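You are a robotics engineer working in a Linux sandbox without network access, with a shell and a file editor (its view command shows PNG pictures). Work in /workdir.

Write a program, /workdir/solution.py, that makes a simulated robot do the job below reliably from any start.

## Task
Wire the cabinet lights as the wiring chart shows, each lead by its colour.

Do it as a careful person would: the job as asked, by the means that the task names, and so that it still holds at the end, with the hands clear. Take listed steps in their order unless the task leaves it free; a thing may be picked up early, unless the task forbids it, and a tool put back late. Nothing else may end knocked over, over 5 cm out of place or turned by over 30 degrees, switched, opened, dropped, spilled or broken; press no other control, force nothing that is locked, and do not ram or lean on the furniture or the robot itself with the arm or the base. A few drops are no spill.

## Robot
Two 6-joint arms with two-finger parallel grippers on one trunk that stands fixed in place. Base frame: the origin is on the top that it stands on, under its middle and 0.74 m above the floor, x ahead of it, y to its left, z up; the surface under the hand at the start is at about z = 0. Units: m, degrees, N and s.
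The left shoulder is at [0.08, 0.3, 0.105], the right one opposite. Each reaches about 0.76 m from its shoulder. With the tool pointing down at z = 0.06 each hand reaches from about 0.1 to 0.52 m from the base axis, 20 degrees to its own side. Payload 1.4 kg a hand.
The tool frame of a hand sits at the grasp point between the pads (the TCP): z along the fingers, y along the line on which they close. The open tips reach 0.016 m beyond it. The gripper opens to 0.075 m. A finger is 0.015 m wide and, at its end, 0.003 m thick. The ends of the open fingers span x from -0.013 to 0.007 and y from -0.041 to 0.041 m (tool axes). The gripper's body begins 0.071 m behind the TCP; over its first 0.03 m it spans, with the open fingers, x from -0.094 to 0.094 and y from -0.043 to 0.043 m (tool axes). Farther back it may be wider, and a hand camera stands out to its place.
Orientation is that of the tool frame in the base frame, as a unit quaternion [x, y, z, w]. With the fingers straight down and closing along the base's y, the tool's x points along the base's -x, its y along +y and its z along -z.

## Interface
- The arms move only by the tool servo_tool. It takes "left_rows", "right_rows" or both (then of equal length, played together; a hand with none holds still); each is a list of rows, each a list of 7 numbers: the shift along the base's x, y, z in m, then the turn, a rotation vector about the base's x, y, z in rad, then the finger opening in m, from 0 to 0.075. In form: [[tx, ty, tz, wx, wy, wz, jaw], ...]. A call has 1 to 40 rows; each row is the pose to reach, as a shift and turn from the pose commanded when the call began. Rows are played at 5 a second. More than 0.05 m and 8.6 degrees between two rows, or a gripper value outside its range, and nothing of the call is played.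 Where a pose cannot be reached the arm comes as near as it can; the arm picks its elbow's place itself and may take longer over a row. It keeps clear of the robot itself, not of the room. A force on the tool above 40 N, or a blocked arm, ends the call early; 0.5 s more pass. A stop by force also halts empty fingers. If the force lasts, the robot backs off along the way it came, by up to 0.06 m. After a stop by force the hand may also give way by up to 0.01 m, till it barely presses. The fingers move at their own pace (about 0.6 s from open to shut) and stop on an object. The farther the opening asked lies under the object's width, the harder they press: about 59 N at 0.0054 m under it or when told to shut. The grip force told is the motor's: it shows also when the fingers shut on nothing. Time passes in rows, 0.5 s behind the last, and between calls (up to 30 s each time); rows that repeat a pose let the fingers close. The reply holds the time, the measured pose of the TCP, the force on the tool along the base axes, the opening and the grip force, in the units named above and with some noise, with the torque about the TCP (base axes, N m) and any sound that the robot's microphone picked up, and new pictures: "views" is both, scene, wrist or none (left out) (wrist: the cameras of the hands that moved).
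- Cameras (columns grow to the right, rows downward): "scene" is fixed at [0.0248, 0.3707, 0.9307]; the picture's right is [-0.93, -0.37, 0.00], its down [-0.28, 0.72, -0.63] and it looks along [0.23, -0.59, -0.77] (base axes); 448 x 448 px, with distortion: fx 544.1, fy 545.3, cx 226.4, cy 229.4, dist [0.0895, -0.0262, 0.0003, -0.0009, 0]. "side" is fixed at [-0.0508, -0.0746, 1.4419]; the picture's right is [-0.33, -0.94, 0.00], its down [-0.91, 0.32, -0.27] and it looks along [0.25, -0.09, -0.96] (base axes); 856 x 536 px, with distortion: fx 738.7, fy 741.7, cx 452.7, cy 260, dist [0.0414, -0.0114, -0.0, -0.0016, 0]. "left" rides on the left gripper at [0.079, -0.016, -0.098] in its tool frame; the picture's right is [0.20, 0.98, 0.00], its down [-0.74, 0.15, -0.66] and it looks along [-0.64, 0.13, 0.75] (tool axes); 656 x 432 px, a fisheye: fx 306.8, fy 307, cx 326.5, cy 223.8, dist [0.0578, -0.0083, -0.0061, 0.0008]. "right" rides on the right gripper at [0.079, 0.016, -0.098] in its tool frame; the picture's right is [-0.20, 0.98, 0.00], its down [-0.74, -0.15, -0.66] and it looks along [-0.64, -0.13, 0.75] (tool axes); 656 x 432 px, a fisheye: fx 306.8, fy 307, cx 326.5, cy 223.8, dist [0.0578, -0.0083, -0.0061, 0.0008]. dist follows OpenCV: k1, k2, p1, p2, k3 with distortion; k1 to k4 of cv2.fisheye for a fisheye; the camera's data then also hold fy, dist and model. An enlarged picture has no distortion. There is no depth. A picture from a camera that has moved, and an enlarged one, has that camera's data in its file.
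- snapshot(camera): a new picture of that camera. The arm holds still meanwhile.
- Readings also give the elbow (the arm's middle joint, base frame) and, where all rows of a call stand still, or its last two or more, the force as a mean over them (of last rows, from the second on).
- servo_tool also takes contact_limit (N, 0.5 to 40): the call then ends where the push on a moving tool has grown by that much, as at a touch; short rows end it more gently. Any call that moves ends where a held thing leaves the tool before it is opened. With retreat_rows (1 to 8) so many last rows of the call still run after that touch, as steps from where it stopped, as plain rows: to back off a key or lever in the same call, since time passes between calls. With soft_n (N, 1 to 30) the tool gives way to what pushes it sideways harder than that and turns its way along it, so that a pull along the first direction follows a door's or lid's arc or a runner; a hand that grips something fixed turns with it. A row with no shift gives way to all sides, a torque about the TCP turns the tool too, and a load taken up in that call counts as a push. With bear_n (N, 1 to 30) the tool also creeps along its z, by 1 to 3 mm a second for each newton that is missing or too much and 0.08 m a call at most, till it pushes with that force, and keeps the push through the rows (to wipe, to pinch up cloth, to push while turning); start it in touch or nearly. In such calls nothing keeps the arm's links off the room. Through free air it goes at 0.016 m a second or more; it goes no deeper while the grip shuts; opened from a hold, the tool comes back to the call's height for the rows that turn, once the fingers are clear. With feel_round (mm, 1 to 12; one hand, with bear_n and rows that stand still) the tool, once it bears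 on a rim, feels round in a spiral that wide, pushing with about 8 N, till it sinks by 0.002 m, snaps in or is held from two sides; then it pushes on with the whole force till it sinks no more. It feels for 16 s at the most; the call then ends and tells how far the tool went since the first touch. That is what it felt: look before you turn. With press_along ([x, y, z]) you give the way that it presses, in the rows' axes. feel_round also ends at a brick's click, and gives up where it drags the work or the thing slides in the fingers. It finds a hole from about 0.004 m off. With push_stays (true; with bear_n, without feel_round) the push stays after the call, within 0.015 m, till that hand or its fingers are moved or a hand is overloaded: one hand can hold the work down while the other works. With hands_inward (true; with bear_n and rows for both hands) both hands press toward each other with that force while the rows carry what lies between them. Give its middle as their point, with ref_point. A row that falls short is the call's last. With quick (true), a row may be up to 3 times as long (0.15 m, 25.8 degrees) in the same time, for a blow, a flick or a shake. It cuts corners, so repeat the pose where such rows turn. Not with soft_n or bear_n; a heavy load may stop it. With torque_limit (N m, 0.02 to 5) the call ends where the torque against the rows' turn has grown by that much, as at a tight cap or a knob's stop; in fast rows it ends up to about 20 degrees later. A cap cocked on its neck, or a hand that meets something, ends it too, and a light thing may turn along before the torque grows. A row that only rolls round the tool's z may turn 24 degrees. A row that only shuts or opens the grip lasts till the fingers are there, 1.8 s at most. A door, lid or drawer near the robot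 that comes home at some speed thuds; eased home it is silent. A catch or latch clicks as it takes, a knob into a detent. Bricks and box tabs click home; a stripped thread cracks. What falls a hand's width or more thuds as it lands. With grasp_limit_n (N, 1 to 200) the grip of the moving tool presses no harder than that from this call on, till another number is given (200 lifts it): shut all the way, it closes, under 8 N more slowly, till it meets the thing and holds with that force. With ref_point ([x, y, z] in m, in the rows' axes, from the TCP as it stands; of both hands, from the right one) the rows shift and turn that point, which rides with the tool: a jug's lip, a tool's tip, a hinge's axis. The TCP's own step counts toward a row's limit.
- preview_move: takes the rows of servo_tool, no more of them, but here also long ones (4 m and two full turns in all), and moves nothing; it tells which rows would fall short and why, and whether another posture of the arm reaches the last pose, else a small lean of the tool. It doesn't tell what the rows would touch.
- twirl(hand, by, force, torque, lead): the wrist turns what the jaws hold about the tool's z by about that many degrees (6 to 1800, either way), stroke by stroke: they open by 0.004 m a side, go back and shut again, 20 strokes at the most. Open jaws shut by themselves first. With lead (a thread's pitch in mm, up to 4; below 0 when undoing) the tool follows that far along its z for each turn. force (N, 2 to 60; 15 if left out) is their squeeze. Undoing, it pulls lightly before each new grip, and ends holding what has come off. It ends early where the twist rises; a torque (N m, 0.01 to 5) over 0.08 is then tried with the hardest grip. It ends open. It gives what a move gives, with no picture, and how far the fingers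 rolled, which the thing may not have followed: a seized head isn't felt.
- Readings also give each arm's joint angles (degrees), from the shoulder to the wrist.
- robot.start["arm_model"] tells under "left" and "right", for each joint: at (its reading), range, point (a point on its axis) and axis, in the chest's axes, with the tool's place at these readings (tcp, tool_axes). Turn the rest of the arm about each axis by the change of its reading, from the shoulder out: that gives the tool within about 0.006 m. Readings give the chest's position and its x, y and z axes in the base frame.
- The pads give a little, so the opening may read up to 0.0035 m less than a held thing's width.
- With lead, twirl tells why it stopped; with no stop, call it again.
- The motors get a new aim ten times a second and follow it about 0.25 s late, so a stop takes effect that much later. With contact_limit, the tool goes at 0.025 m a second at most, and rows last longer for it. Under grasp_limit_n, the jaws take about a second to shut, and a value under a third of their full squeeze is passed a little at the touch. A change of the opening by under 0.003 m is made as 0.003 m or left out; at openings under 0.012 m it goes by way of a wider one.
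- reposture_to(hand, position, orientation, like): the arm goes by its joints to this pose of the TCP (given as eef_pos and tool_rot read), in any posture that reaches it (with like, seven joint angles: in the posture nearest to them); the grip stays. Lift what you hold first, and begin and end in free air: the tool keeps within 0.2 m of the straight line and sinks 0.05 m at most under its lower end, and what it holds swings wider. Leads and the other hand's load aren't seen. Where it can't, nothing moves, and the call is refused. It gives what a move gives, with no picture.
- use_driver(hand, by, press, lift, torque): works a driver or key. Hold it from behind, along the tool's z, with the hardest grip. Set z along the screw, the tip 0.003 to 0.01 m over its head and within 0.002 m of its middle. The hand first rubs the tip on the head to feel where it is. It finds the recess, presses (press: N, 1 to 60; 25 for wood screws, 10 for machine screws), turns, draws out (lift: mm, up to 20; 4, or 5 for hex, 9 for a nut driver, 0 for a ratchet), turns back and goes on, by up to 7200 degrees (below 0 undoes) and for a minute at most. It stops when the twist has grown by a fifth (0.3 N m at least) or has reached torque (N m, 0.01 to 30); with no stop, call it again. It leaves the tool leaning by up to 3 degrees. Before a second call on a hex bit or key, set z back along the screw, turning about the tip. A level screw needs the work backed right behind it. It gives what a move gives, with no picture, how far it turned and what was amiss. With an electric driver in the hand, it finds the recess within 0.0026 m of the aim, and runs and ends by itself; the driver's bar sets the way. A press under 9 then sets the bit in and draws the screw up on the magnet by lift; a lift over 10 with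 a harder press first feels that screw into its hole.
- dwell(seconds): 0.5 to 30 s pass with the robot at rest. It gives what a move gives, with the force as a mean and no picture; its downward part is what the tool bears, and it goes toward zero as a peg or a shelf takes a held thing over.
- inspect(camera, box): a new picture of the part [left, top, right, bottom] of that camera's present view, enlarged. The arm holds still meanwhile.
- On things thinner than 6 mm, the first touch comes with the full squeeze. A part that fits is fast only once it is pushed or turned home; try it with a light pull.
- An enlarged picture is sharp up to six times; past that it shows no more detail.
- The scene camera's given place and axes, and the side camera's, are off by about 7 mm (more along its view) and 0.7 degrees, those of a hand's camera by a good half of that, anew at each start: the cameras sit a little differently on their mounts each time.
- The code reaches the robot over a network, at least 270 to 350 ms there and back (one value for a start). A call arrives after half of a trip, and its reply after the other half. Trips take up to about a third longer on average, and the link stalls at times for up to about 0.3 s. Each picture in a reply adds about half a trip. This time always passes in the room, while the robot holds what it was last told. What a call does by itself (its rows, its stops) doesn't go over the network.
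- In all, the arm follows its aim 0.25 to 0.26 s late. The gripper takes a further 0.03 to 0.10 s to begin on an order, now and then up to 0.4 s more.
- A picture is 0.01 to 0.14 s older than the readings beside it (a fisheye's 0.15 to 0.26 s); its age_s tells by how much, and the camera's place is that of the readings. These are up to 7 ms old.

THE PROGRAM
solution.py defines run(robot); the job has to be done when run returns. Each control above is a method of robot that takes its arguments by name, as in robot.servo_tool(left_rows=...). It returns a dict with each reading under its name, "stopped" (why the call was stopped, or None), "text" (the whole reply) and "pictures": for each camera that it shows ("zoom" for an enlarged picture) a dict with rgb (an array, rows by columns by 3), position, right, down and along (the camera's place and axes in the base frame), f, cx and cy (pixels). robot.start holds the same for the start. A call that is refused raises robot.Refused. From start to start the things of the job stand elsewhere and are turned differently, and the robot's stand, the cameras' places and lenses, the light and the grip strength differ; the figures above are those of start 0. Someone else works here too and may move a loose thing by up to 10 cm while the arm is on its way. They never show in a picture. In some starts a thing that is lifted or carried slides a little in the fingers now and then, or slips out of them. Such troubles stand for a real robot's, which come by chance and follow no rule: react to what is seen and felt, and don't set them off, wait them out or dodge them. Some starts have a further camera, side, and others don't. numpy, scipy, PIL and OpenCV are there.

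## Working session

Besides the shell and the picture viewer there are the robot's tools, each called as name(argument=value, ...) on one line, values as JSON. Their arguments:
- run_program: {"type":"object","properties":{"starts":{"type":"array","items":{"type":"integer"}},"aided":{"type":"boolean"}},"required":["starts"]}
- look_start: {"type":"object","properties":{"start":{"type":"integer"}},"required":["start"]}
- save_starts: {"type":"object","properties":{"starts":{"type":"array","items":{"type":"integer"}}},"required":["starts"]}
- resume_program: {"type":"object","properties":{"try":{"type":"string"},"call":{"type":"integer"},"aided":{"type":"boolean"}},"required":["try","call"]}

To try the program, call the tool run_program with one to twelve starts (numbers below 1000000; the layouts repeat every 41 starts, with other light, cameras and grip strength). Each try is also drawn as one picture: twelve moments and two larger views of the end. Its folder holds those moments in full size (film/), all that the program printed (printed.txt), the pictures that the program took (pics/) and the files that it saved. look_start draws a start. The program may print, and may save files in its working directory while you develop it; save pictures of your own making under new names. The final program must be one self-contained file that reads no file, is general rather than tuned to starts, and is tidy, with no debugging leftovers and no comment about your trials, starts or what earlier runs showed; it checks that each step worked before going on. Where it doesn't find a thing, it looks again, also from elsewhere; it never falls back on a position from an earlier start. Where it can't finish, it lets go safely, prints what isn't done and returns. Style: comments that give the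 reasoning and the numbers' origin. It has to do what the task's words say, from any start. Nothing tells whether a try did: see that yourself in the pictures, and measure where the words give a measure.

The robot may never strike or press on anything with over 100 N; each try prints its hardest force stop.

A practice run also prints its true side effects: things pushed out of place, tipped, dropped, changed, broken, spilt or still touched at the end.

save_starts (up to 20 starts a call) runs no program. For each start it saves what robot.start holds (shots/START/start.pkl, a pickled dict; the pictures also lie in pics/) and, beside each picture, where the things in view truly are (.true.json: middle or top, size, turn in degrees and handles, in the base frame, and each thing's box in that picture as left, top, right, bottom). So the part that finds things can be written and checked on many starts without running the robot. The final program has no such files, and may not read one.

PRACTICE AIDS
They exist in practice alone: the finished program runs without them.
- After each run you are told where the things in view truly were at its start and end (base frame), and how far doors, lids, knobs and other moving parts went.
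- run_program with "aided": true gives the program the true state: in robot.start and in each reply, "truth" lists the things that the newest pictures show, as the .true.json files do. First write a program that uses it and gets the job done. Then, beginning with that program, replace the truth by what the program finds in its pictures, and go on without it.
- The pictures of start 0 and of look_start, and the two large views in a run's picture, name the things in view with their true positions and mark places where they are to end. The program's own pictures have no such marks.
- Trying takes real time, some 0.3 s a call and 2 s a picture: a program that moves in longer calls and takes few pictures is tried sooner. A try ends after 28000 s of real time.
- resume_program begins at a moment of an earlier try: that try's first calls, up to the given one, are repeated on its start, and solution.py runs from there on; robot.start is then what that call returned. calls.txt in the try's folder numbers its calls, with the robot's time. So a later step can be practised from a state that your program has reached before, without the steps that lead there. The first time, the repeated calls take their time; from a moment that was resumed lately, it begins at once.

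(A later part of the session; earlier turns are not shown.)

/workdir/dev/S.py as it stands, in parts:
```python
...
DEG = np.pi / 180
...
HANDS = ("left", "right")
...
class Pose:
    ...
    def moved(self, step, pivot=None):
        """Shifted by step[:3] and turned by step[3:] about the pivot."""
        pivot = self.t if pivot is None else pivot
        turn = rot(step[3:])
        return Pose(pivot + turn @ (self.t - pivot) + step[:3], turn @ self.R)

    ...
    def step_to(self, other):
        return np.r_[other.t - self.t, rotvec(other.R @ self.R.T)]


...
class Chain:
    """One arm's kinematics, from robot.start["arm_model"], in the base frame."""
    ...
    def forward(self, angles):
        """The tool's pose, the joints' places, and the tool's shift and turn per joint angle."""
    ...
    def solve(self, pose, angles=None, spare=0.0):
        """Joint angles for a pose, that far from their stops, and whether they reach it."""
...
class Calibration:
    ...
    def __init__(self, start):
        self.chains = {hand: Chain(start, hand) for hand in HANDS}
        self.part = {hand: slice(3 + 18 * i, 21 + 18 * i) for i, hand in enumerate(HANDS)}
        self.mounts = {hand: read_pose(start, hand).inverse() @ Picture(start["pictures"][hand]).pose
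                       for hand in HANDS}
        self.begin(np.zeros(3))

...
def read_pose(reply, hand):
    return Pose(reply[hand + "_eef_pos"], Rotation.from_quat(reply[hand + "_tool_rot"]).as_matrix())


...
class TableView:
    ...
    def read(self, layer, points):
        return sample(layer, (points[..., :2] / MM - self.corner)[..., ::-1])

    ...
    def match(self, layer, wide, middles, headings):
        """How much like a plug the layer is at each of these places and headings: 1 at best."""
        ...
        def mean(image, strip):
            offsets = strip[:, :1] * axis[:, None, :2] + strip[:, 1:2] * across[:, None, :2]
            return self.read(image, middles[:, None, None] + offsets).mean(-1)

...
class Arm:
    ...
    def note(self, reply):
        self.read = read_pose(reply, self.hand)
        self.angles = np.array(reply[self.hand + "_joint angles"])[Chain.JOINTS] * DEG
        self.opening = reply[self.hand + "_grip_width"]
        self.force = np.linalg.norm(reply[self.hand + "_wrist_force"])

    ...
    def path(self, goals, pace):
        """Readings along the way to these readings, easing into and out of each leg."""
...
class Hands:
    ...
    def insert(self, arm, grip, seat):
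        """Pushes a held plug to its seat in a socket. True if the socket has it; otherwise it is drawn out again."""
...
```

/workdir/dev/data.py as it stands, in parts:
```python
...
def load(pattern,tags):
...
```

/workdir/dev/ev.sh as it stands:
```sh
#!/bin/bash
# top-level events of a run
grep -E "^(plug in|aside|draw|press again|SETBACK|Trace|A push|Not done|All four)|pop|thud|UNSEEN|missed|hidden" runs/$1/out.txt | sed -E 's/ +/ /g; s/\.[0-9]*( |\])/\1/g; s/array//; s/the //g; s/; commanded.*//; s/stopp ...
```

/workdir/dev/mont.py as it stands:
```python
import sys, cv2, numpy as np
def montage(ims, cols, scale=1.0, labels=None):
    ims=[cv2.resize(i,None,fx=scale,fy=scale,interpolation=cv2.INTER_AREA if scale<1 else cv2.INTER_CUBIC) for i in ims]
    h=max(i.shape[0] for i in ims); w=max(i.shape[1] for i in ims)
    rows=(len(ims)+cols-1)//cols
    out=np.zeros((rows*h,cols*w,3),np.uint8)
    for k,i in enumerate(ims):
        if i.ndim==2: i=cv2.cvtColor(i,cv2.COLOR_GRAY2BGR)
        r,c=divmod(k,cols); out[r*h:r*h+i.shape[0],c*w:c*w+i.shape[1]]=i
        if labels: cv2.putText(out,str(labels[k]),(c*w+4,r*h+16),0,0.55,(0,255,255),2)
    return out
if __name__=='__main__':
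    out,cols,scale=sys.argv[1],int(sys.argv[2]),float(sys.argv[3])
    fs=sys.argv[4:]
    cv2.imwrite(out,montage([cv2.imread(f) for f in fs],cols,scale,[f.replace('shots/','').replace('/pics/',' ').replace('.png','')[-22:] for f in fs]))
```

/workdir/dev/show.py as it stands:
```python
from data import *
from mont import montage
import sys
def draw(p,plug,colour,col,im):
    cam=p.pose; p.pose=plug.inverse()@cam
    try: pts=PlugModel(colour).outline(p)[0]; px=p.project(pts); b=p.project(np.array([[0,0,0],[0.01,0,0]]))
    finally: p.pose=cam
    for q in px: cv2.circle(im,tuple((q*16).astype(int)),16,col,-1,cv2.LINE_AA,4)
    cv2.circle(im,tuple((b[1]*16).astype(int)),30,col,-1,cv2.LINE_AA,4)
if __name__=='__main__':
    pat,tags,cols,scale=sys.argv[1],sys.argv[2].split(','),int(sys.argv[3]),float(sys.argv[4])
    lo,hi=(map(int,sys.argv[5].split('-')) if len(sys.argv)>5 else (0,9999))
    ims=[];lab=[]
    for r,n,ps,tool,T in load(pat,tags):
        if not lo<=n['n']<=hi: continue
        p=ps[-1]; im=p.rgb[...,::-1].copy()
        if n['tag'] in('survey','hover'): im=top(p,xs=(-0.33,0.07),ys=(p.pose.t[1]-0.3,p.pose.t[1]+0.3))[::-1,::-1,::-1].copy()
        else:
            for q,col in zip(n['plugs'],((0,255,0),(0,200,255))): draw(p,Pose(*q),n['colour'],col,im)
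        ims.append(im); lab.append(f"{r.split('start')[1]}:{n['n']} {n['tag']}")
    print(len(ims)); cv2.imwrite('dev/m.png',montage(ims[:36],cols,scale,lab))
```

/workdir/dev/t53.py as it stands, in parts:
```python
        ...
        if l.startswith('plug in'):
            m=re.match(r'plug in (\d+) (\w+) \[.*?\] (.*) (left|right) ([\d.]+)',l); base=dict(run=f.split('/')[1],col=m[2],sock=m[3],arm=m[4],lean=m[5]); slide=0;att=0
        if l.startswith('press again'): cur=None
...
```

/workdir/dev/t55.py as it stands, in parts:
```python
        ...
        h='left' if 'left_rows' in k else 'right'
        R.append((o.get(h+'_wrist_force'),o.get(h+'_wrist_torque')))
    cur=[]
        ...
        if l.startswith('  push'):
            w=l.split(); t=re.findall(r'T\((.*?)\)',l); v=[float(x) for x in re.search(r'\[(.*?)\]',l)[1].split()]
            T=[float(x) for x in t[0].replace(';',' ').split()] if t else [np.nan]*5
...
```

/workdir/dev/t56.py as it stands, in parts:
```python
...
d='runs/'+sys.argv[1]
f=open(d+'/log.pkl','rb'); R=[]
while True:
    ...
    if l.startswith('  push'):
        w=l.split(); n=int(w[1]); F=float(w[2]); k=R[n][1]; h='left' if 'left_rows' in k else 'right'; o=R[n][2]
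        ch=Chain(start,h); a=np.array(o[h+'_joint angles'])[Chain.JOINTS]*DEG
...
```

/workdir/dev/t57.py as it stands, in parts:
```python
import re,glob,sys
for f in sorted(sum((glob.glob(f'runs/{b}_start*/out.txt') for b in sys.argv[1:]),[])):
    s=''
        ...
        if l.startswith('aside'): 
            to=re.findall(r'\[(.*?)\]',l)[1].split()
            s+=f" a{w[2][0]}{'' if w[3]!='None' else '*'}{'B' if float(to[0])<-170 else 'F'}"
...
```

```bash
cd /workdir; bash dev/ev.sh 028_start22 150; bash dev/ev.sh 028_start20 150
```

```text
 UNSEEN 11 left 0 0.0
aside 39 red white [-83 -21] hold 2 0 left -0 to 0 [-187 -60] -0 False
plug in 57 white [ -77 -272] DIMMER OUT right 22 0 False
plug in 119 white [-122 -236] LONG BAR IN right 22 0 False
plug in 188 red [-108 -112] SHORT BAR IN right 22 0 False
plug in 258 red [-166 -64] LONG BAR LINK right 22 0 True
SETBACK 267 fingers did not shut on what they should.
plug in 282 red [-166 -63] LONG BAR LINK right 22 0 False
SETBACK 291 fingers did not shut on what they should.
aside 304 red None [-166 -63] hold 2 0 right -0 to 0 [ -97 -120] -0 False
SETBACK 312 fingers did not shut on what they should.
 missed 314 [-1 -2 9] [-0 -0 -0] 1.8055470085267789
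aside 326 red None [-166 -64] hold 4 0 right -0 to 0 [ -37 -180] -0 True
SETBACK 334 fingers did not shut on what they should.
 missed 336 [ 1 -0 8] [-0 -0 -0] 2.2561028345356955
aside 348 red None [-164 -64] hold 10 0 right -0 to 0 [ -37 -180] -0 False
SETBACK 356 fingers did not shut on what they should.
 missed 358 [-2 -0 7] [-0 0 -0] 1.5329709716755893
aside 376 black grey [-109 234] hold 2 0 left -0 to 0 [-37 225] -0 False
aside 392 black grey [-89 339] hold 2 0 left -0 to 0 [-187 364] -0 False
plug in 408 grey [-87 205] SPOT IN left 22 0 True
plug in 445 grey [-78 113 ] DRIVER A left 22 0 False
plug in 490 black [-56 228] DIMMER IN left 22 0 False
plug in 528 black [-191 346] DRIVER B left 22 0 False
aside 567 red None [-164 -64] hold 8 0 right -0 to 0 [ -37 -160] -0 False
SETBACK 575 fingers did not shut on what they should.
 missed 577 [-5 -1 8] [-0 0 -0] 2.4596747752497685
aside 589 red None [-163 -65] hold 10 0 right -0 to 0 [ -37 -180] -0 False
SETBACK 597 fingers did not shut on what they should.
 missed 599 [-3 -2 7] [-0 0 -0] 1.8027756377319946
aside 611 red None [-163 -65] hold 12 0 right -0 to 0 [ -37 -180] -0 True
 missed 622 [-5 -0 5] [-0 1 0] 2.308679276123039
plug in 630 red [ -38 -176] LONG BAR LINK right 22 0 False
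 UNSEEN 635 right 0 3.6
All four leads are wired as chart shows.
 UNSEEN 22 right 0 0.0
 UNSEEN 25 right 0 0.0
aside 38 grey white [-40 23] hold 2 0 right -0 to 0 [-187 63] -0 False
aside 54 red white [-139 -68] hold 2 0 right -0 to 0 [ -97 -100] -0 False
plug in 71 white [-155 -127] DIMMER OUT left 22 0 False
press again 130 DIMMER OUT 7.1
plug in 169 white [-156 -230] LONG BAR IN right 22 0 False
aside 208 black grey [-65 280] hold 2 0 left -0 to 0 [-187 284] -0 False
plug in 224 grey [-90 139] SPOT IN left 22 0 False
draw 265 black [-160 308] crossed 6 hold 17 0 left to [-251 191] 0.0
aside 281 red grey [-81 274 ] hold 6 0 left -0 to 0 [-67 140] -0 False
aside 294 grey None [-248 177 ] hold 4 0 left 180 to 24 [-131 267 ] -50 False
aside 310 grey None [-183 276] hold 2 0 left 180 to 2 [-101 314] -50 False
aside 327 red grey [-78 245] hold 4 0 left -0 to 0 [-67 140] -0 False
aside 341 grey None [-141 343] hold 2 0 left 180 to 12 [-76 317] 75 False
plug in 356 grey [-70 335] DRIVER A left 22 0 False
 UNSEEN 358 left 0 4.4
 missed 365 [-18 -34 -2] [-9 4 -3] 20.024984394500787
 text 366 heard: pop
SETBACK 366 left arm did not get there.
 text 368 heard: thud
plug in 386 grey [ -4 304] SPOT IN left 36 0 True
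aside 428 grey None [-85 336] hold 6 0 left -0 to 0 [-37 304] -0 False
plug in 443 grey [-37 319] DRIVER A left 22 0 False
plug in 483 red [-123 -92] SHORT BAR IN right 22 0 False
draw 519 red [-122 -26] crossed 8 hold 11 0 right to [-162 -147] 0.0
plug in 536 red [-152 -101] LONG BAR LINK right 22 0 False
plug in 574 black [-213 269] DIMMER IN left 22 0 True
 UNSEEN 579 left 0 0.4
plug in 610 black [-202 305] DRIVER B left 22 0 False
All four leads are wired as chart shows.
```

```bash
cd /workdir; grep -nE "plug in|held|push|relax|mouth|load|check|text" runs/028_start22/out.txt | sed -n 1,95p | cut -c1-150
```

```text
14:plug in 57 white [ -77.  -272.9] DIMMER OUT right 22.0 0.028 False
22:  held 69 0.82 [1.5 0.8 0.3] [1.5 0.5 0. ] [ 0.  -0.6  0.7]
26:  mouth 75 [ 0.4 -0.7 -1. ]
27:  push 76 5 0.0 [ 6.3 -3.3  1.6] [-0.3 -0.9 -0.5] T(-7 -12 1.5; -91 88)
28:  push 77 11 0.0 [ 8.7 -5.7  2.1] [-0.9 -0.4 -0.8] T(-7 -12 2.5; -92 88)
29:  load 78 [ 4.4 -2.4  1. ] [-4.4  2.9 -0.7]
30:  push 79 16 0.0 [11.2 -7.6  2.2] [-1.1 -0.3 -1.2] T(-7 -12 2.5; -92 87)
31:  push 80 20 0.0 [12.2 -8.4  2.4] [-1.3 -0.1 -1.1] T(-7 -13 2.5; -91 87)
32:  push 81 23 0.0 [13.7 -9.3  2.6] [-1.3 -0.2 -1.2] T(-7 -13 2.5; -91 87)
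33:  push 82 20 -3.0 [12.6 -8.9  1.4] [-1.4  0.2 -1.1] T(-7 -13 2.5; -91 87)
34:  push 83 23 -6.0 [19.1 -6.5  0.7] [-0.5 -1.2 -1.1] T(0 -10 1.5; -91 88)
35:  push 84 20 3.0 [19.4 -6.4  2. ] [-1.2 -0.1 -0.3] T(0 -10 1.5; -90 87)
36:  push 85 23 6.0 [20.1 -6.9  2.9] [-1.7  0.2 -0.4] T(0 -10 1.5; -90 86)
37:  relax 86 False [6.9 2.9 1.8] T(0 -9 -0.5; -92 92)
38:  relax 87 False [9.8 1.9 0.8] T(0 -10 1.5; -92 89)
39:  check 94 DIMMER OUT 0.79 [-1.1  0.   0.6] [ 0.  -0.  -1.3] T(0 -9 1.5; -92 89)
40:  check 99 SPOT IN 0.05 [-1.4  0.1 -0. ] [-0.  -0.  -0.3] 
41:  check 99 DRIVER A 0.03 [-1.6  0.2 -0.1] [ 0.  -0.3 -0.6] 
42:  check 104 DRIVER B 0.05 [-1.1  0.1 -0. ] [ 0.  -0.1 -0.2] 
43:  check 104 DIMMER IN 0.05 [-1.   0.5 -0.1] [ 0.  -0.1 -0.7] 
44:  check 109 DIMMER OUT 0.65 [-1.2  0.2  0.5] [ 0.  -0.1 -1.1] T(-1 -9 1.5; -92 89)
45:  check 109 LONG BAR IN 0.04 [-2.4  0.1 -0.1] [-0.  -0.3 -0.3] 
46:  check 116 LONG BAR LINK 0.04 [-1.5 -0.1 -0.1] [-0.  -0.1  0.1] 
47:  check 116 SHORT BAR IN 0.04 [-1.4 -0.1 -0. ] [0.  0.  0.2] 
51:plug in 119 white [-122.  -236.4] LONG BAR IN right 22.0 0.028 False
60:  held 132 0.78 [1.8 1.  1.8] [1.9 0.8 0. ] [-0.  -4.4  0.4]
65:  mouth 139 [1.4 0.9 0. ]
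66:  push 140 5 0.0 [ 7.3 -1.6  1.5] [-0.  -1.  -0.6] T(-9 -9 2.5; -91 87)
67:  push 141 11 0.0 [10.8 -3.3  1.9] [-0.5 -0.8 -0.8] T(-7 -9 2.5; -91 87)
68:  load 142 [ 7.5 -0.4 -0.4] [-2.9  2.7 -1.7]
69:  push 143 16 0.0 [14.6 -4.3  2.2] [-0.8 -0.7 -1. ] T(-4 -9 2.5; -91 86)
70:  push 144 20 0.0 [17.  -5.5  2.2] [-1.  -0.4 -1.3] T(-4 -9 2.5; -92 86)
71:  push 145 23 0.0 [18.4 -6.4  2.4] [-0.8  0.1 -1.4] T(-4 -9 2.5; -92 85)
72:  push 146 20 -3.0 [17.4 -5.7  0.7] [-0.8  0.  -1.1] T(-3 -9 2.5; -91 85)
73:  push 147 23 -6.0 [19.4 -6.5  0.6] [-0.8 -0.3 -1.2] T(-2 -9 1.5; -91 86)
74:  push 148 20 3.0 [19.2 -5.4  2.1] [-0.9 -0.1 -0.7] T(-2 -9 2.5; -91 85)
75:  push 149 23 6.0 [19.9 -6.   3.4] [-1.2 -0.1 -0.6] T(-2 -9 2.5; -91 85)
76:  relax 150 False [9.  2.1 1.7] T(-2 -8 0.5; -92 91)
77:  relax 151 False [11.6  0.9  0.6] T(-2 -9 1.5; -91 87)
78:  check 158 LONG BAR IN 0.76 [-1.6  0.1  0.6] [-0.   1.1 -1.7] T(-1 -8 1.5; -91 87)
79:  check 164 SPOT IN 0.04 [-1.4  0.1 -0. ] [-0.   0.  -0.5] 
80:  check 164 DRIVER A 0.03 [-1.6  0.3 -0.1] [ 0.  -0.3 -0.7] 
81:  check 169 DRIVER B 0.04 [-1.3  0.2  0. ] [ 0.   0.  -0.5] 
82:  check 169 DIMMER IN 0.05 [-0.8  0.1 -0. ] [ 0.   0.  -0.1] 
83:  check 174 DIMMER OUT 0.66 [-1.4  0.2  0.4] [-0.  -0.3 -1. ] T(-1 -8 0.5; -91 89)
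84:  check 174 LONG BAR IN 0.71 [-1.3 -0.   0.6] [-0.   1.  -0.8] T(-2 -8 1.5; -91 87)
85:  check 181 LONG BAR LINK 0.04 [-1.4 -0.3 -0.1] [ 0.  -0.3  0.7] 
86:  check 181 SHORT BAR IN 0.05 [-1.3 -0.5  0.1] [-0.   0.6  1.7] 
90:plug in 188 red [-108.3 -112.6] SHORT BAR IN right 22.0 0.028 False
99:  held 201 0.81 [0.8 0.5 0. ] [ 0.8  0.5 -0.2] [ 0.  -0.5  0. ]
105:  mouth 209 [2.  1.1 0.2]
106:  push 210 5 0.0 [ 5.1 -0.4  1.5] [-0.  -0.3  0.2] T(-12 -8 1.5; -89 88)
107:  push 211 11 0.0 [ 8.4 -1.1  2. ] [ 0.  -0.3  0.1] T(-10 -8 1.5; -89 88)
108:  load 212 [5.9 0.4 0.1] [-2.2  1.2 -1.3]
109:  push 213 16 0.0 [11.4  0.   2.2] [ 0.1 -0.4  0.1] T(-7 -8 1.5; -89 88)
110:  push 214 20 0.0 [13.3 -0.2  2.2] [-0.   0.   0.1] T(-7 -8 1.5; -89 87)
111:  push 215 23 0.0 [14.1 -0.1  2.4] [0.1 0.  0.1] T(-6 -8 1.5; -89 87)
112:  push 216 20 -3.0 [13.4  0.3  1.5] [-0.2  0.2 -0. ] T(-6 -8 1.5; -89 87)
113:  push 217 23 -6.0 [15.3  0.1  1.3] [-0.1 -0.2 -0. ] T(-5 -8 1.5; -90 87)
114:  push 218 20 3.0 [15.4  0.   2.8] [ 0.1  0.2 -0.3] T(-5 -8 1.5; -90 87)
115:  push 219 23 6.0 [16.4  0.1  5.5] [ 0.   0.2 -0.2] T(-5 -8 2.5; -90 84)
116:  relax 220 False [ 9.6 -0.7  2.5] T(-5 -8 0.5; -89 89)
117:  relax 221 False [10.9 -0.2  1.3] T(-5 -8 2.5; -89 86)
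118:  check 228 SHORT BAR IN 0.8 [-1.3  0.7 -0.2] [-0.   0.5  0.1] T(-5 -8 1.5; -89 88)
119:  check 234 SPOT IN 0.05 [-1.5  0.1 -0. ] [-0.  -0.  -0.3] 
120:  check 234 DRIVER A 0.03 [-1.5  0.1 -0. ] [ 0.  -0.1 -0.3] 
121:  check 239 DRIVER B 0.04 [-1.  -0.1 -0. ] [ 0.  -0.   0.2] 
122:  check 239 DIMMER IN 0.05 [-0.8  0.  -0. ] [ 0.  -0.1 -0.3] 
123:  check 244 DIMMER OUT 0.61 [-1.3  0.3  0.4] [ 0.  -0.3 -0.9] T(-1 -7 0.5; -91 89)
124:  check 244 LONG BAR IN 0.77 [-1.1 -0.1  0.6] [ 0.   0.8 -0.7] T(-2 -7 1.5; -91 87)
125:  check 251 LONG BAR LINK 0.04 [-1.6  0.4  0. ] [-0.   0.1 -0.8] 
126:  check 251 SHORT BAR IN 0.89 [-1.1 -0.  -0.5] [ 0.  -0.5  1.7] T(-5 -7 1.5; -89 88)
130:plug in 258 red [-166.   -64.9] LONG BAR LINK right 22.0 0.028 True
139:  check 275 LONG BAR LINK 0.04 [-1.5 -0.3 -0.1] [ 0.  -0.3  0.6] 
140:  check 275 SHORT BAR IN 0.86 [-1.2 -0.  -0.4] [ 0.  -0.4  1.7] T(-4 -6 1.5; -89 88)
144:plug in 282 red [-166.   -63.2] LONG BAR LINK right 22.0 0.028 False
153:  check 299 LONG BAR LINK 0.04 [-1.5 -0.1 -0. ] [ 0.  -0.1  0.2] 
154:  check 299 SHORT BAR IN 0.88 [-1.3 -0.  -0.3] [0.  0.2 1.4] T(-4 -6 1.5; -89 88)
166:  check 321 LONG BAR LINK 0.04 [-1.5 -0.2 -0.1] [ 0.  -0.3  0.6] 
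167:  check 321 SHORT BAR IN 0.89 [-1.4  0.1 -0.2] [0.  0.5 1.2] T(-3 -6 1.5; -89 88)
179:  check 343 LONG BAR LINK 0.03 [-1.7  0.2  0. ] [-0.   0.1 -0.5] 
180:  check 343 SHORT BAR IN 0.88 [-1.2  0.  -0.4] [ 0.  -0.4  1.6] T(-3 -5 1.5; -89 88)
192:  check 365 LONG BAR LINK 0.03 [-1.2 -0.1 -0.1] [-0.  -0.2  0. ] 
193:  check 365 SHORT BAR IN 0.9 [-1.2 -0.  -0.4] [ 0.  -0.3  1.5] T(-3 -5 1.5; -89 88)
212:plug in 408 grey [-87.5 205.1] SPOT IN left 22.0 0.028 True
219:  held 419 0.92 [1.5 0.1 1.1] [1.5 0.  0.3] [ 0.  -2.2  0.1]
223:  mouth 425 [ 1.5  1.2 -0.1]
224:  push 426 5 0.0 [ 4.6 -0.7  0.9] [-0.3 -0.2 -0.1] T(-2 -5 0.5; -90 89)
225:  push 427 11 0.0 [ 6.9 -1.5  1.7] [-0.4 -0.1 -0.3] T(-1 -5 0.5; -90 89)
226:  load 428 [4.6 0.6 0.7] [-2.6  2.  -1.4]
227:  push 429 16 0.0 [ 9.8 -2.   2.3] [-0.5 -0.2 -0.4] T(1 -5 1.5; -90 89)
228:  push 430 20 0.0 [11.6 -2.3  2.9] [-0.7 -0.  -0.4] T(2 -5 1.5; -90 88)
229:  push 431 23 0.0 [14.2 -3.   2.6] [-0.8 -0.5 -0.7] T(4 -5 1.5; -90 89)
230:  text 432 heard: snap
231:  push 432 20 -3.0 [15.2 -2.7  1.2] [-0.8 -0.4 -0.6] T(6 -5 0.5; -90 89)
```

```bash
cd /workdir; cat > dev/t58.py <<'E'
import sys,pickle,re,glob,numpy as np
sys.path.insert(0,'dev'); from S import *
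np.set_printoptions(suppress=True,precision=2,linewidth=200)
out=[]
for d in sorted(sum((glob.glob(f'runs/{b}_start*') for b in sys.argv[1:]),[])):
    f=open(d+'/log.pkl','rb'); R=[]
    while True:
        try: n,k,o=pickle.load(f)
        except Exception: break
        if n!='start': o.pop('pictures',None)
        R.append((n,k,o))
    start=R[0][2]; chains={h:Chain(start,h) for h in HANDS}; seq=None
    for l in open(d+'/out.txt'):
        w=l.split()
        if l.startswith('plug in'): sock=re.match(r'plug in (\d+) (\w+) \[.*?\] (.*) (left|right)',l)[3]
        if l.startswith('  mouth'):
            n=int(w[1]); k=R[n][1]; h='left' if 'left_rows' in k else 'right'; o=R[n][2]; aim=read_pose(o,h)
            seq=dict(run=d[5:],n=n,hand=h,sock=sock,rows=[],f0=np.r_[o[h+'_wrist_force'],o[h+'_wrist_torque']],load=None)
        if l.startswith('  load') and seq: seq['load']=[[float(x) for x in g.split()] for g in re.findall(r'\[(.*?)\]',l)]
        if l.startswith('  push') and seq:
            n=int(w[1]); k=R[n][1]; o=R[n][2]; ch=chains[h]
            aim=aim.moved(np.array(k[h+'_rows'][-1][:6])); read=read_pose(o,h)
            a=np.array(o[h+'_joint angles'])[Chain.JOINTS]*DEG; tool,_,J=ch.forward(a)
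            a2,_=ch.solve(tool.moved(read.step_to(aim)),a)
            W=np.r_[o[h+'_wrist_force'],o[h+'_wrist_torque']]
            t=re.findall(r'T\((.*?)\)',l); T=[float(x) for x in t[0].replace(';',' ').split()] if t else [np.nan]*5
            v=[[float(x) for x in g.split()] for g in re.findall(r'\[(.*?)\]',l)]
            seq['rows'].append(dict(F=float(w[2]),rise=float(w[3]),lag=a2-a,tq=-J.T@W,W=W,J=J,tool=tool,T=T,tip=v[0],turn=v[1],snap='snap' in str(o.get('heard'))))
        if l.startswith('  relax') and seq: out.append(seq); seq=None
pickle.dump(out,open('dev/pushes.pkl','wb')); print(len(out))
E
python dev/t58.py 026 027 028; cat > dev/t59.py <<'E'
import sys,pickle,numpy as np
sys.path.insert(0,'dev'); from S import *
np.set_printoptions(suppress=True,precision=2,linewidth=200)
P=pickle.load(open('dev/pushes.pkl','rb'))
for b in ('026','027','028'):
  for j in range(6):
    x=[];y=[]
    for s in P:
        if s['run'][:3]!=b: continue
        r=s['rows']
        for q in r[1:]: x.append(q['lag'][j]-r[0]['lag'][j]); y.append(q['tq'][j]-r[0]['tq'][j])
    x=np.array(x);y=np.array(y); k=np.polyfit(x,y,1); print(b,j,k,'res',np.std(y-np.polyval(k,x)).round(3),'sd lag',(x.std()/DEG).round(2),'mean',(x.mean()/DEG).round(2))
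E
python dev/t59.py
```

```text
236
026 0 [300.61  -0.  ] res 0.753 sd lag 0.36 mean -0.17
026 1 [278.82   0.12] res 1.347 sd lag 0.28 mean 0.3
026 2 [39.77 -1.13] res 1.668 sd lag 0.32 mean -0.28
026 3 [10.58 -0.52] res 0.916 sd lag 3.87 mean -8.51
026 4 [13.42  0.01] res 0.16 sd lag 2.99 mean 1.28
026 5 [5.21 0.01] res 0.085 sd lag 0.4 mean -0.09
027 0 [320.53  -0.08] res 0.687 sd lag 0.54 mean -0.3
027 1 [277.4    0.58] res 1.788 sd lag 0.34 mean 0.28
027 2 [91.64 -0.77] res 2.047 sd lag 0.45 mean -0.21
027 3 [ 9.1  -0.62] res 1.098 sd lag 4.14 mean -9.63
027 4 [13.51  0.01] res 0.16 sd lag 3.93 mean 2.34
027 5 [ 4.15 -0.  ] res 0.107 sd lag 0.37 mean -0.1
028 0 [302.96  -0.04] res 0.783 sd lag 0.39 mean -0.26
028 1 [186.51  -0.82] res 1.447 sd lag 0.24 mean -0.11
028 2 [118.23  -1.99] res 2.108 sd lag 0.38 mean -0.51
028 3 [11.95 -0.33] res 1.089 sd lag 3.53 mean -8.74
028 4 [13.32  0.02] res 0.194 sd lag 3.67 mean 2.33
028 5 [5.4 0. ] res 0.106 sd lag 0.41 mean -0.18
```

```bash
cd /workdir; cat > dev/t60.py <<'E'
import sys,pickle,numpy as np
sys.path.insert(0,'dev'); from S import *
np.set_printoptions(suppress=True,precision=2,linewidth=200)
P=pickle.load(open('dev/pushes.pkl','rb'))
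for run in ('027_start21','028_start22','028_start26'):
  for s in [s for s in P if s['run']==run][:4]:
    print(run,s['sock'],s['hand'],s['load'])
    for q in s['rows']: print('  ',q['F'],q['rise'],'lag',q['lag']/DEG,'tq',q['tq'],'W',q['W'],q['snap'])
E
python dev/t60.py
```

```text
027_start21 DIMMER IN left [[6.7, 0.2, 0.5], [-2.3, -1.0, -1.6]]
   5.0 0.0 lag [-0.1  -0.26  0.23 -3.24  2.33 -0.25] tq [-0.56 -1.88 -3.28 -1.93  0.39  0.08] W [-7.1   2.3  -3.6  -0.08  0.1  -0.01] False
   11.0 0.0 lag [-0.24 -0.41  0.47 -7.39  4.73 -0.43] tq [-2.63 -0.07 -0.61 -0.6   1.11 -0.19] W [-5.   -4.7   0.5   0.04  0.13  0.  ] False
   16.0 0.0 lag [ -0.53   0.1   -0.14 -11.22   6.44  -0.53] tq [-3.49  0.14 -4.01 -3.67  1.43 -0.03] W [-18.4    0.     2.7   -0.07  -0.08   0.01] True
027_start21 DRIVER B left [[5.5, 0.4, 0.4], [-2.3, -0.8, -0.5]]
   5.0 0.0 lag [-0.19 -0.31  0.   -3.7   0.76 -0.45] tq [-0.43 -2.83 -3.93 -1.86  0.29 -0.01] W [-6.3   0.4  -6.7  -0.02  0.14  0.01] False
   11.0 0.0 lag [-0.17 -0.07 -0.25 -8.44  2.1   0.2 ] tq [-1.13 -0.59 -3.57 -2.85  0.5   0.02] W [-12.     0.     0.6    0.03   0.07  -0.02] False
   16.0 0.0 lag [ -0.3    0.15  -0.23 -12.64   3.24  -0.6 ] tq [-1.88  0.01 -3.88 -3.43  0.81 -0.04] W [-15.5   -1.2    2.5    0.02  -0.04  -0.02] False
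   20.0 0.0 lag [ -0.48   0.43  -0.14 -16.86   3.79  -1.04] tq [-2.22  2.36 -2.86 -3.92  0.93 -0.16] W [-18.7   -1.6    9.7    0.02  -0.01   0.09] True
027_start21 SPOT IN left [[5.2, 0.3, 0.7], [-2.2, 1.7, -0.4]]
   5.0 0.0 lag [-0.35  0.09 -0.28 -3.03 -2.06  0.01] tq [ 1.07 -1.04 -2.43 -1.54 -0.53  0.04] W [-6.4   1.3  -1.8   0.03  0.06  0.02] False
   11.0 0.0 lag [-0.24 -0.02 -0.29 -7.5  -3.96 -0.13] tq [ 1.26  0.3  -3.06 -2.81 -0.65 -0.01] W [-12.8    0.1    3.     0.1   -0.02   0.04] False
   16.0 0.0 lag [  0.02   0.02  -0.18 -11.62  -4.6    0.4 ] tq [ 1.77  1.37 -3.77 -3.99 -0.77 -0.07] W [-18.9   -0.1    6.8    0.03  -0.12   0.06] True
027_start21 DRIVER A left [[5.4, 0.7, 0.6], [-2.1, -0.7, -0.9]]
   5.0 0.0 lag [ 0.12 -0.16  0.03 -3.23  0.31  0.42] tq [-0.12 -1.12 -1.38 -0.61  0.02  0.06] W [-1.6  -0.1  -2.7   0.01  0.12 -0.06] False
   11.0 0.0 lag [ 0.24 -0.18  0.08 -8.87  0.27  0.28] tq [-0.29 -1.28 -4.49 -3.16  0.09  0.01] W [-12.8   -0.3   -1.3    0.03   0.03  -0.01] False
   16.0 0.0 lag [  0.07   0.03  -0.11 -12.59   0.72   0.23] tq [-0.35  0.08 -4.48 -3.93  0.2  -0.02] W [-17.    -0.3    3.2   -0.04  -0.06  -0.01] False
   20.0 0.0 lag [  0.22   0.34   0.17 -16.42   0.46   0.02] tq [-0.78  2.78 -3.46 -4.56  0.37 -0.03] W [-21.4   -1.3   11.6    0.03  -0.15  -0.03] True
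028_start22 DIMMER OUT right [[4.4, -2.4, 1.0], [-4.4, 2.9, -0.7]]
   5.0 0.0 lag [-0.09  0.18 -0.44 -1.38  2.91  0.31] tq [-1.63  0.32 -0.09 -0.33  0.58 -0.01] W [-3.2   1.2   0.9   0.    0.07  0.04] False
   11.0 0.0 lag [-0.75  0.17 -0.53 -5.51  6.59 -0.43] tq [-4.55 -2.27 -3.69 -3.1   1.62  0.15] W [-15.    -2.4   -3.2    0.01   0.09   0.  ] False
   16.0 0.0 lag [-1.06  0.2  -0.83 -9.28 10.03 -0.57] tq [-7.23  1.58 -0.41 -1.62  2.38 -0.17] W [-14.9    5.2    4.3   -0.11   0.15  -0.02] False
   20.0 0.0 lag [ -1.32   0.17  -0.84 -11.91  12.83  -0.49] tq [-8.41  3.54  1.52 -0.51  2.81 -0.34] W [-13.5    9.7    7.9   -0.06   0.24   0.03] False
   23.0 0.0 lag [ -1.48   0.4   -1.42 -13.16  14.83  -0.42] tq [-10.17  -0.27  -2.5   -3.05   3.45  -0.14] W [-22.8    5.5    1.1   -0.06   0.2    0.  ] False
   20.0 -3.0 lag [ -1.41   0.32  -0.6  -12.62  12.8   -0.64] tq [-8.9  -0.22 -3.97 -4.89  3.01  0.16] W [-26.9   -2.     1.9    0.     0.1   -0.01] False
   23.0 -6.0 lag [ -1.39   0.42  -0.45 -12.41  14.65  -0.07] tq [-9.51  4.85  1.9  -0.81  3.1  -0.26] W [-16.5    9.2   10.4    0.06   0.12   0.15] False
   20.0 3.0 lag [-1.61  0.1  -1.57 -9.92 12.7   0.18] tq [-9.47 -4.13 -5.84 -4.72  3.13  0.31] W [-26.8   -1.2   -6.8    0.18  -0.24   0.27] False
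   23.0 6.0 lag [ -1.7   -0.74  -0.56 -12.33  14.84   0.81] tq [-10.63  -6.6   -7.36  -5.18   3.62   0.37] W [-29.4   -0.9  -11.8    0.29  -0.26   0.38] False
028_start22 LONG BAR IN right [[7.5, -0.4, -0.4], [-2.9, 2.7, -1.7]]
   5.0 0.0 lag [-0.06 -0.04 -0.34 -2.1   1.89 -0.48] tq [-1.28 -1.95 -2.32 -1.16  0.54  0.02] W [-5.   -0.2  -4.    0.    0.01  0.  ] False
   11.0 0.0 lag [-0.6   0.04 -0.7  -5.58  4.86 -0.66] tq [-3.14 -1.57 -1.74 -0.89  1.28 -0.13] W [-6.4   3.9  -3.   -0.03  0.15  0.01] False
   16.0 0.0 lag [-0.83 -0.31 -0.37 -9.08  7.62 -0.75] tq [-4.55 -2.49 -3.41 -2.05  1.84 -0.08] W [-11.7    3.8   -4.4   -0.05   0.22   0.03] False
   20.0 0.0 lag [ -1.12  -0.2   -0.75 -12.79   9.82  -1.  ] tq [-6.04 -4.25 -7.37 -4.9   2.44  0.1 ] W [-23.3   -0.5   -7.2    0.03   0.13   0.02] False
   23.0 0.0 lag [ -1.14  -0.28  -0.81 -14.89  11.92  -0.92] tq [-6.85 -4.12 -7.67 -5.3   2.76  0.07] W [-25.8    0.    -6.7    0.05   0.14   0.01] False
   20.0 -3.0 lag [ -1.04   0.29  -0.63 -13.38  10.19  -0.95] tq [-6.67  2.69 -0.25 -1.88  2.45 -0.23] W [-15.6    6.8    7.7   -0.06   0.19   0.01] False
   23.0 -6.0 lag [ -1.01   0.15  -0.12 -15.32  11.86  -0.71] tq [-6.83  2.68 -1.06 -2.55  2.49 -0.08] W [-18.6    4.8    7.7    0.05   0.04   0.11] False
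   20.0 3.0 lag [ -1.07  -0.06  -1.66 -11.29  10.03  -0.52] tq [-5.7  -5.52 -7.98 -4.6   2.29  0.16] W [-22.4   -1.1  -11.     0.22  -0.2    0.15] False
   23.0 6.0 lag [ -1.19  -0.35  -1.8  -12.88  11.75  -0.33] tq [-7.01 -3.94 -4.33 -2.07  2.77 -0.2 ] W [-15.     7.8   -8.1    0.06   0.07   0.14] False
028_start22 SHORT BAR IN right [[5.9, 0.4, 0.1], [-2.2, 1.2, -1.3]]
   5.0 0.0 lag [ 0.1  -0.18  0.05 -4.13 -0.6  -0.4 ] tq [ 0.4  -0.67 -0.24  0.08 -0.19 -0.01] W [ 1.3  -1.   -1.8  -0.01  0.14 -0.06] False
   11.0 0.0 lag [ 0.34 -0.3  -0.24 -8.32 -0.27  0.54] tq [-0.09 -2.71 -4.99 -2.8   0.01  0.01] W [-9.9   0.6  -5.9  -0.04  0.13  0.02] False
   16.0 0.0 lag [  0.24  -0.24  -0.77 -12.03  -0.65   0.45] tq [-0.3  -1.31 -2.71 -1.75  0.11 -0.01] W [-5.8   1.   -2.1  -0.03  0.25  0.02] False
   20.0 0.0 lag [  0.23  -0.3   -0.89 -15.17  -0.74   0.43] tq [ 0.51 -3.52 -8.4  -5.26 -0.24  0.08] W [-20.3   -0.7   -6.6   -0.02   0.08   0.03] False
   23.0 0.0 lag [  0.29  -0.1   -1.01 -18.06  -0.99   0.51] tq [ 0.38 -1.51 -4.55 -3.27 -0.23  0.03] W [-12.1   -0.5   -1.5   -0.06   0.31  -0.03] False
   20.0 -3.0 lag [  0.03   0.18  -0.5  -16.64  -1.11   0.24] tq [ 0.5   0.47 -3.16 -3.19 -0.27  0.09] W [-13.2   -0.9    4.3   -0.03   0.26   0.02] False
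   23.0 -6.0 lag [  0.     0.16  -0.24 -18.87  -1.91  -0.49] tq [ 0.29  2.16 -2.29 -3.17 -0.23 -0.05] W [-15.4    0.1    8.6   -0.1   -0.05  -0.11] False
   20.0 3.0 lag [  0.07  -0.3   -1.42 -14.65  -1.66  -0.62] tq [ 0.14 -5.2  -9.43 -5.08 -0.1  -0.15] W [-19.1    0.8  -12.1   -0.09  -0.1   -0.17] False
   23.0 6.0 lag [  0.07  -0.97  -1.5  -16.82  -1.77  -0.8 ] tq [  0.76  -9.57 -12.75  -5.62  -0.35  -0.02] W [-17.8   -1.1  -24.2   -0.07   0.15  -0.11] False
028_start22 SPOT IN left [[4.6, 0.6, 0.7], [-2.6, 2.0, -1.4]]
   5.0 0.0 lag [ 0.11 -0.28  0.06 -3.67 -0.65  0.26] tq [ 0.92 -1.46 -3.12 -1.87 -0.48  0.12] W [-7.6   0.7  -3.    0.    0.04 -0.08] False
   11.0 0.0 lag [ 0.2  -0.22 -0.34 -7.91 -2.03  0.27] tq [ 1.15 -2.39 -5.05 -3.03 -0.61  0.04] W [-11.9    0.    -4.9    0.     0.07  -0.02] False
   16.0 0.0 lag [  0.3   -0.25  -0.52 -12.01  -3.16   0.38] tq [ 0.87 -3.18 -6.57 -3.98 -0.56 -0.05] W [-14.7   -1.6   -6.3    0.02   0.21   0.01] False
   20.0 0.0 lag [  0.47  -0.33  -0.68 -15.22  -3.96   0.43] tq [ 1.3  -3.17 -7.51 -4.85 -0.77 -0.02] W [-18.6   -1.4   -5.6    0.04   0.25  -0.01] False
   23.0 0.0 lag [  0.52  -0.2   -0.92 -16.59  -4.45   0.56] tq [ 1.34 -3.63 -6.78 -4.06 -0.82  0.  ] W [-14.5   -0.2   -7.1    0.02   0.39   0.01] False
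   20.0 -3.0 lag [  0.57   0.22  -0.68 -15.07  -3.6    0.57] tq [ 2.16 -0.09 -5.36 -4.59 -0.95  0.02] W [-20.9    0.3    2.8    0.02   0.02   0.01] True
028_start26 SPOT IN left [[4.8, 0.4, 1.4], [-2.3, 2.3, -1.3]]
   5.0 0.0 lag [-0.13 -0.24  0.23 -4.23 -1.52  0.29] tq [ 0.54 -1.37 -3.22 -2.03 -0.33  0.03] W [-7.9  -0.5  -2.5   0.    0.08 -0.03] False
   11.0 0.0 lag [-0.06 -0.29  0.01 -8.64 -2.9   0.4 ] tq [ 1.43 -0.4  -1.12 -0.88 -0.67  0.07] W [-3.9   2.9  -0.1  -0.04  0.2   0.04] False
   16.0 0.0 lag [  0.01  -0.02  -0.75 -11.76  -3.88   0.48] tq [ 1.56 -1.91 -5.7  -3.9  -0.83  0.04] W [-16.1    0.1   -2.7    0.03   0.13   0.02] False
   20.0 0.0 lag [  0.14  -0.18  -0.75 -15.07  -4.75   0.29] tq [ 2.45 -2.02 -6.17 -4.3  -1.25  0.1 ] W [-18.2    2.    -2.6    0.03   0.2    0.05] False
   23.0 0.0 lag [  0.02  -0.19  -0.62 -16.62  -5.7    0.07] tq [ 1.57 -0.87 -5.99 -4.79 -0.79 -0.08] W [-20.3   -1.1    1.     0.05   0.17   0.09] True
028_start26 DRIVER A left [[5.2, 0.3, 0.7], [-2.2, 1.6, -1.0]]
   5.0 0.0 lag [-0.04 -0.44  0.31 -3.92  0.12 -0.33] tq [-0.62 -0.9  -2.6  -1.7   0.26 -0.05] W [-6.8  -1.5  -1.5   0.    0.    0.01] False
   11.0 0.0 lag [-0.34 -0.34 -0.37 -8.3  -0.08 -0.49] tq [ 0.14 -1.62 -4.39 -2.9  -0.06  0.09] W [-11.1    1.    -2.5   -0.06   0.13  -0.03] False
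   16.0 0.0 lag [ -0.2   -0.26  -0.71 -11.6    0.17  -0.59] tq [-0.21 -3.31 -6.73 -4.02  0.06  0.02] W [-14.5    0.    -6.6   -0.07   0.24   0.02] False
   20.0 0.0 lag [ -0.12  -0.11  -0.94 -14.92   0.54  -0.64] tq [-0.66 -2.07 -6.59 -4.61  0.25 -0.01] W [-17.9   -1.1   -2.4    0.     0.22   0.02] False
   23.0 0.0 lag [ -0.27  -0.49  -1.14 -16.68   0.68  -0.76] tq [-0.27 -3.75 -8.46 -5.23  0.11  0.05] W [-19.7    0.1   -7.1   -0.11   0.18   0.  ] True
028_start26 DIMMER OUT right [[4.7, 0.4, 0.9], [-4.1, 2.0, -1.7]]
   5.0 0.0 lag [-0.29 -0.16  0.17 -1.87  3.57  0.59] tq [-2.25 -1.35 -2.75 -2.46  0.85  0.25] W [-10.2   -4.1   -1.6    0.04   0.04   0.04] False
   11.0 0.0 lag [-0.68  0.08 -0.46 -4.46  7.43 -0.05] tq [-4.55  2.69  1.96  0.63  1.6  -0.31] W [-5.1   7.6   5.4   0.07  0.13  0.03] False
   16.0 0.0 lag [-1.01  0.21 -1.   -6.12 10.82 -0.04] tq [-7.04 -2.31 -4.24 -3.78  2.52  0.27] W [-20.5   -1.1   -2.9    0.06   0.12   0.14] True
028_start26 LONG BAR IN right [[4.3, 0.0, 0.2], [-3.1, 2.1, -1.5]]
   5.0 0.0 lag [-0.16 -0.17 -0.13 -2.76  2.72 -0.55] tq [-0.64 -0.92 -1.95 -1.34  0.35  0.08] W [-5.1  -2.   -1.4   0.05  0.07 -0.01] False
   11.0 0.0 lag [-0.56  0.05 -0.63 -5.69  5.94 -0.64] tq [-3.6   0.18 -0.36 -0.49  1.46 -0.2 ] W [-6.5   5.3   0.9   0.02  0.14  0.01] False
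   16.0 0.0 lag [-0.79  0.18 -1.21 -8.08  8.78 -0.68] tq [-5.12 -2.72 -4.61 -2.92  2.11  0.01] W [-15.9    2.5   -4.7    0.03   0.12   0.06] False
   20.0 0.0 lag [ -0.84  -0.17  -0.75 -10.83  11.13  -0.66] tq [-5.79 -3.65 -6.53 -4.29  2.42  0.09] W [-21.1    0.6   -6.1    0.07   0.17   0.04] True
```

```bash
cd /workdir; sed -n 128,200p runs/028_start22/out.txt | cut -c1-150 | grep -v check; sed -n '/^aside 611/,/^  held/p' runs/028_start22/out.txt | cut -c1-150; python dev/t32.py 3 520 028_start22:258-312:hover,low,pinch
```

```text
plugs 255 red [(1.0, -166.0, -65.0, 81)]
  clutter [0.0, 0.0]
plug in 258 red [-166.   -64.9] LONG BAR LINK right 22.0 0.028 True
  hover 260 0.89 [ 2.8 -0.5 -0.3] -1.7
  low 262 0.67 [0.3 0.3 0.2] [ 0.6 -0.1 -0.5]
  glide 263 [-2.3  2.9 -6. ]
  glide 264 [ 1.3 -0.4 -2.6]
  glide 265 [ 0.7 -0.  -1.9]
  glide end 266 [ 0.7  0.4 -1.6]
  shut 0.0189
SETBACK 267 Setback: the fingers did not shut on what they should.
  costs [('black', 2, False, 12.0), ('grey', 2, False, 10.8), ('red', 0, False, 6.2)]
plugs 279 red [(1.0, -166.0, -63.0, 81)]
  clutter [0.0, 0.0]
plug in 282 red [-166.   -63.2] LONG BAR LINK right 22.0 0.028 False
  hover 284 0.92 [ 0.6 -1.2 -0.3] -2.2
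  low 286 0.63 [-0.   0.  -0.1] [-0.4  0.1 -0.2]
  glide 287 [-1.   2.7 -4.3]
  glide 288 [ 0.9  0.2 -1.8]
  glide 289 [ 0.7  0.5 -1.4]
  glide end 290 [ 0.7  0.6 -1.1]
  shut 0.0264
SETBACK 291 Setback: the fingers did not shut on what they should.
  costs [('black', 2, False, 12.0), ('grey', 2, False, 10.8), ('red', 0, False, 7.4)]
plugs 303 red [(1.0, -166.0, -63.0, 81)]
aside 304 red None [-166.   -63.2] hold 2 0.021 right -0.0 to 0 [ -97. -120.] -0.0 False
  pinch 306 1.0 [1.]
  glide 307 [ 1.9  0.4 -5.2]
  glide 308 [ 0.5  0.4 -2.4]
  glide 309 [ 0.8  0.4 -2. ]
  glide end 310 [ 0.4  0.8 -1.6]
  shut 0.0167
SETBACK 312 Setback: the fingers did not shut on what they should.
  missed 314 [-1.4 -2.   9.2] [-0.5 -0.2 -0.4] 1.8055470085267789
  costs [('black', 2, False, 12.0), ('grey', 2, False, 10.8), ('red', 0, False, 8.6)]
plugs 325 red [(1.0, -166.0, -65.0, 81)]
aside 326 red None [-166.   -64.6] hold 4 0.021 right -0.0 to 0 [ -37. -180.] -0.0 True
  pinch 328 1.0 [1.]
  glide 329 [ 0.7  0.3 -5.7]
  glide 330 [-0.   0.2 -2.4]
  glide 331 [ 0.   0.3 -2. ]
  glide end 332 [ 0.1  0.2 -1.3]
  shut 0.0154
SETBACK 334 Setback: the fingers did not shut on what they should.
  missed 336 [ 1.4 -0.2  8.1] [-0.  -0.3 -0.9] 2.2561028345356955
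  costs [('black', 2, False, 12.0), ('grey', 2, False, 10.8), ('red', 0, False, 9.8)]
plugs 347 red [(1.0, -164.0, -64.0, 81)]
aside 348 red None [-164.3  -64.2] hold 10 0.028 right -0.0 to 0 [ -37. -180.] -0.0 False
  pinch 350 1.0 [1.]
  glide 351 [ 0.6  0.7 -4.1]
  glide 352 [ 1.   0.9 -2. ]
  glide 353 [ 1.1  0.7 -1.7]
  glide end 354 [ 0.8  1.5 -1.2]
  shut 0.0209
SETBACK 356 Setback: the fingers did not shut on what they should.
  missed 358 [-2.5 -0.1  7.9] [-0.5  0.1 -0.7] 1.5329709716755893
  costs [('black', 2, False, 12.0), ('grey', 2, False, 10.8), ('red', 0, False, 11.0)]
plugs 369 grey [(0.97, -88.0, 206.0, 18), (0.96, -58.0, 109.0, 15)]
aside 376 black grey [-109.2  234.6] hold 2 0.028 left -0.0 to 0 [-37.  225.5] -0.0 False
  pinch 378 1.0 [1.]
  glide 379 [ 0.3 -0.  -6.3]
  glide 380 [ 0.9  0.  -0.2]
  shut 0.0117
aside 611 red None [-163.6  -65.8] hold 12 0.021 right -0.0 to 0 [ -37. -180.] -0.0 True
  pinch 613 1.0 [1.]
  glide 614 [ 2.3  1.2 -3.7]
  glide 615 [ 2.1  1.1 -2.3]
  glide 616 [ 1.9  1.3 -1.7]
  glide end 617 [ 1.3  2.1 -1.5]
  shut 0.011
  missed 622 [-5.3 -0.1  5.2] [-0.4  1.   0.6] 2.308679276123039
  costs [('red', 0, False, 13.4)]
plugs 627 red [(1.0, -39.0, -177.0, 6)]
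  clutter [0.0, 0.0]
plug in 630 red [ -38.7 -176.6] LONG BAR LINK right 22.0 0.028 False
  hover 632 0.96 [-1.4  0.1 -0.4] 0.6
  UNSEEN 635 right 0.47 3.6
  low 634 0.85 [-1.   1.5  0.1] [ 0.  -0.2  0.6]
  glide 635 [-0.6  0.5 -4.4]
  glide 636 [ 0.   0.7 -0.4]
  shut 0.0117
  squeezed 0.011
  held 641 0.94 [ 1.1  0.1 -0. ] [ 1.1  0.1 -0.1] [-0.  -0.2  0. ]
5
```

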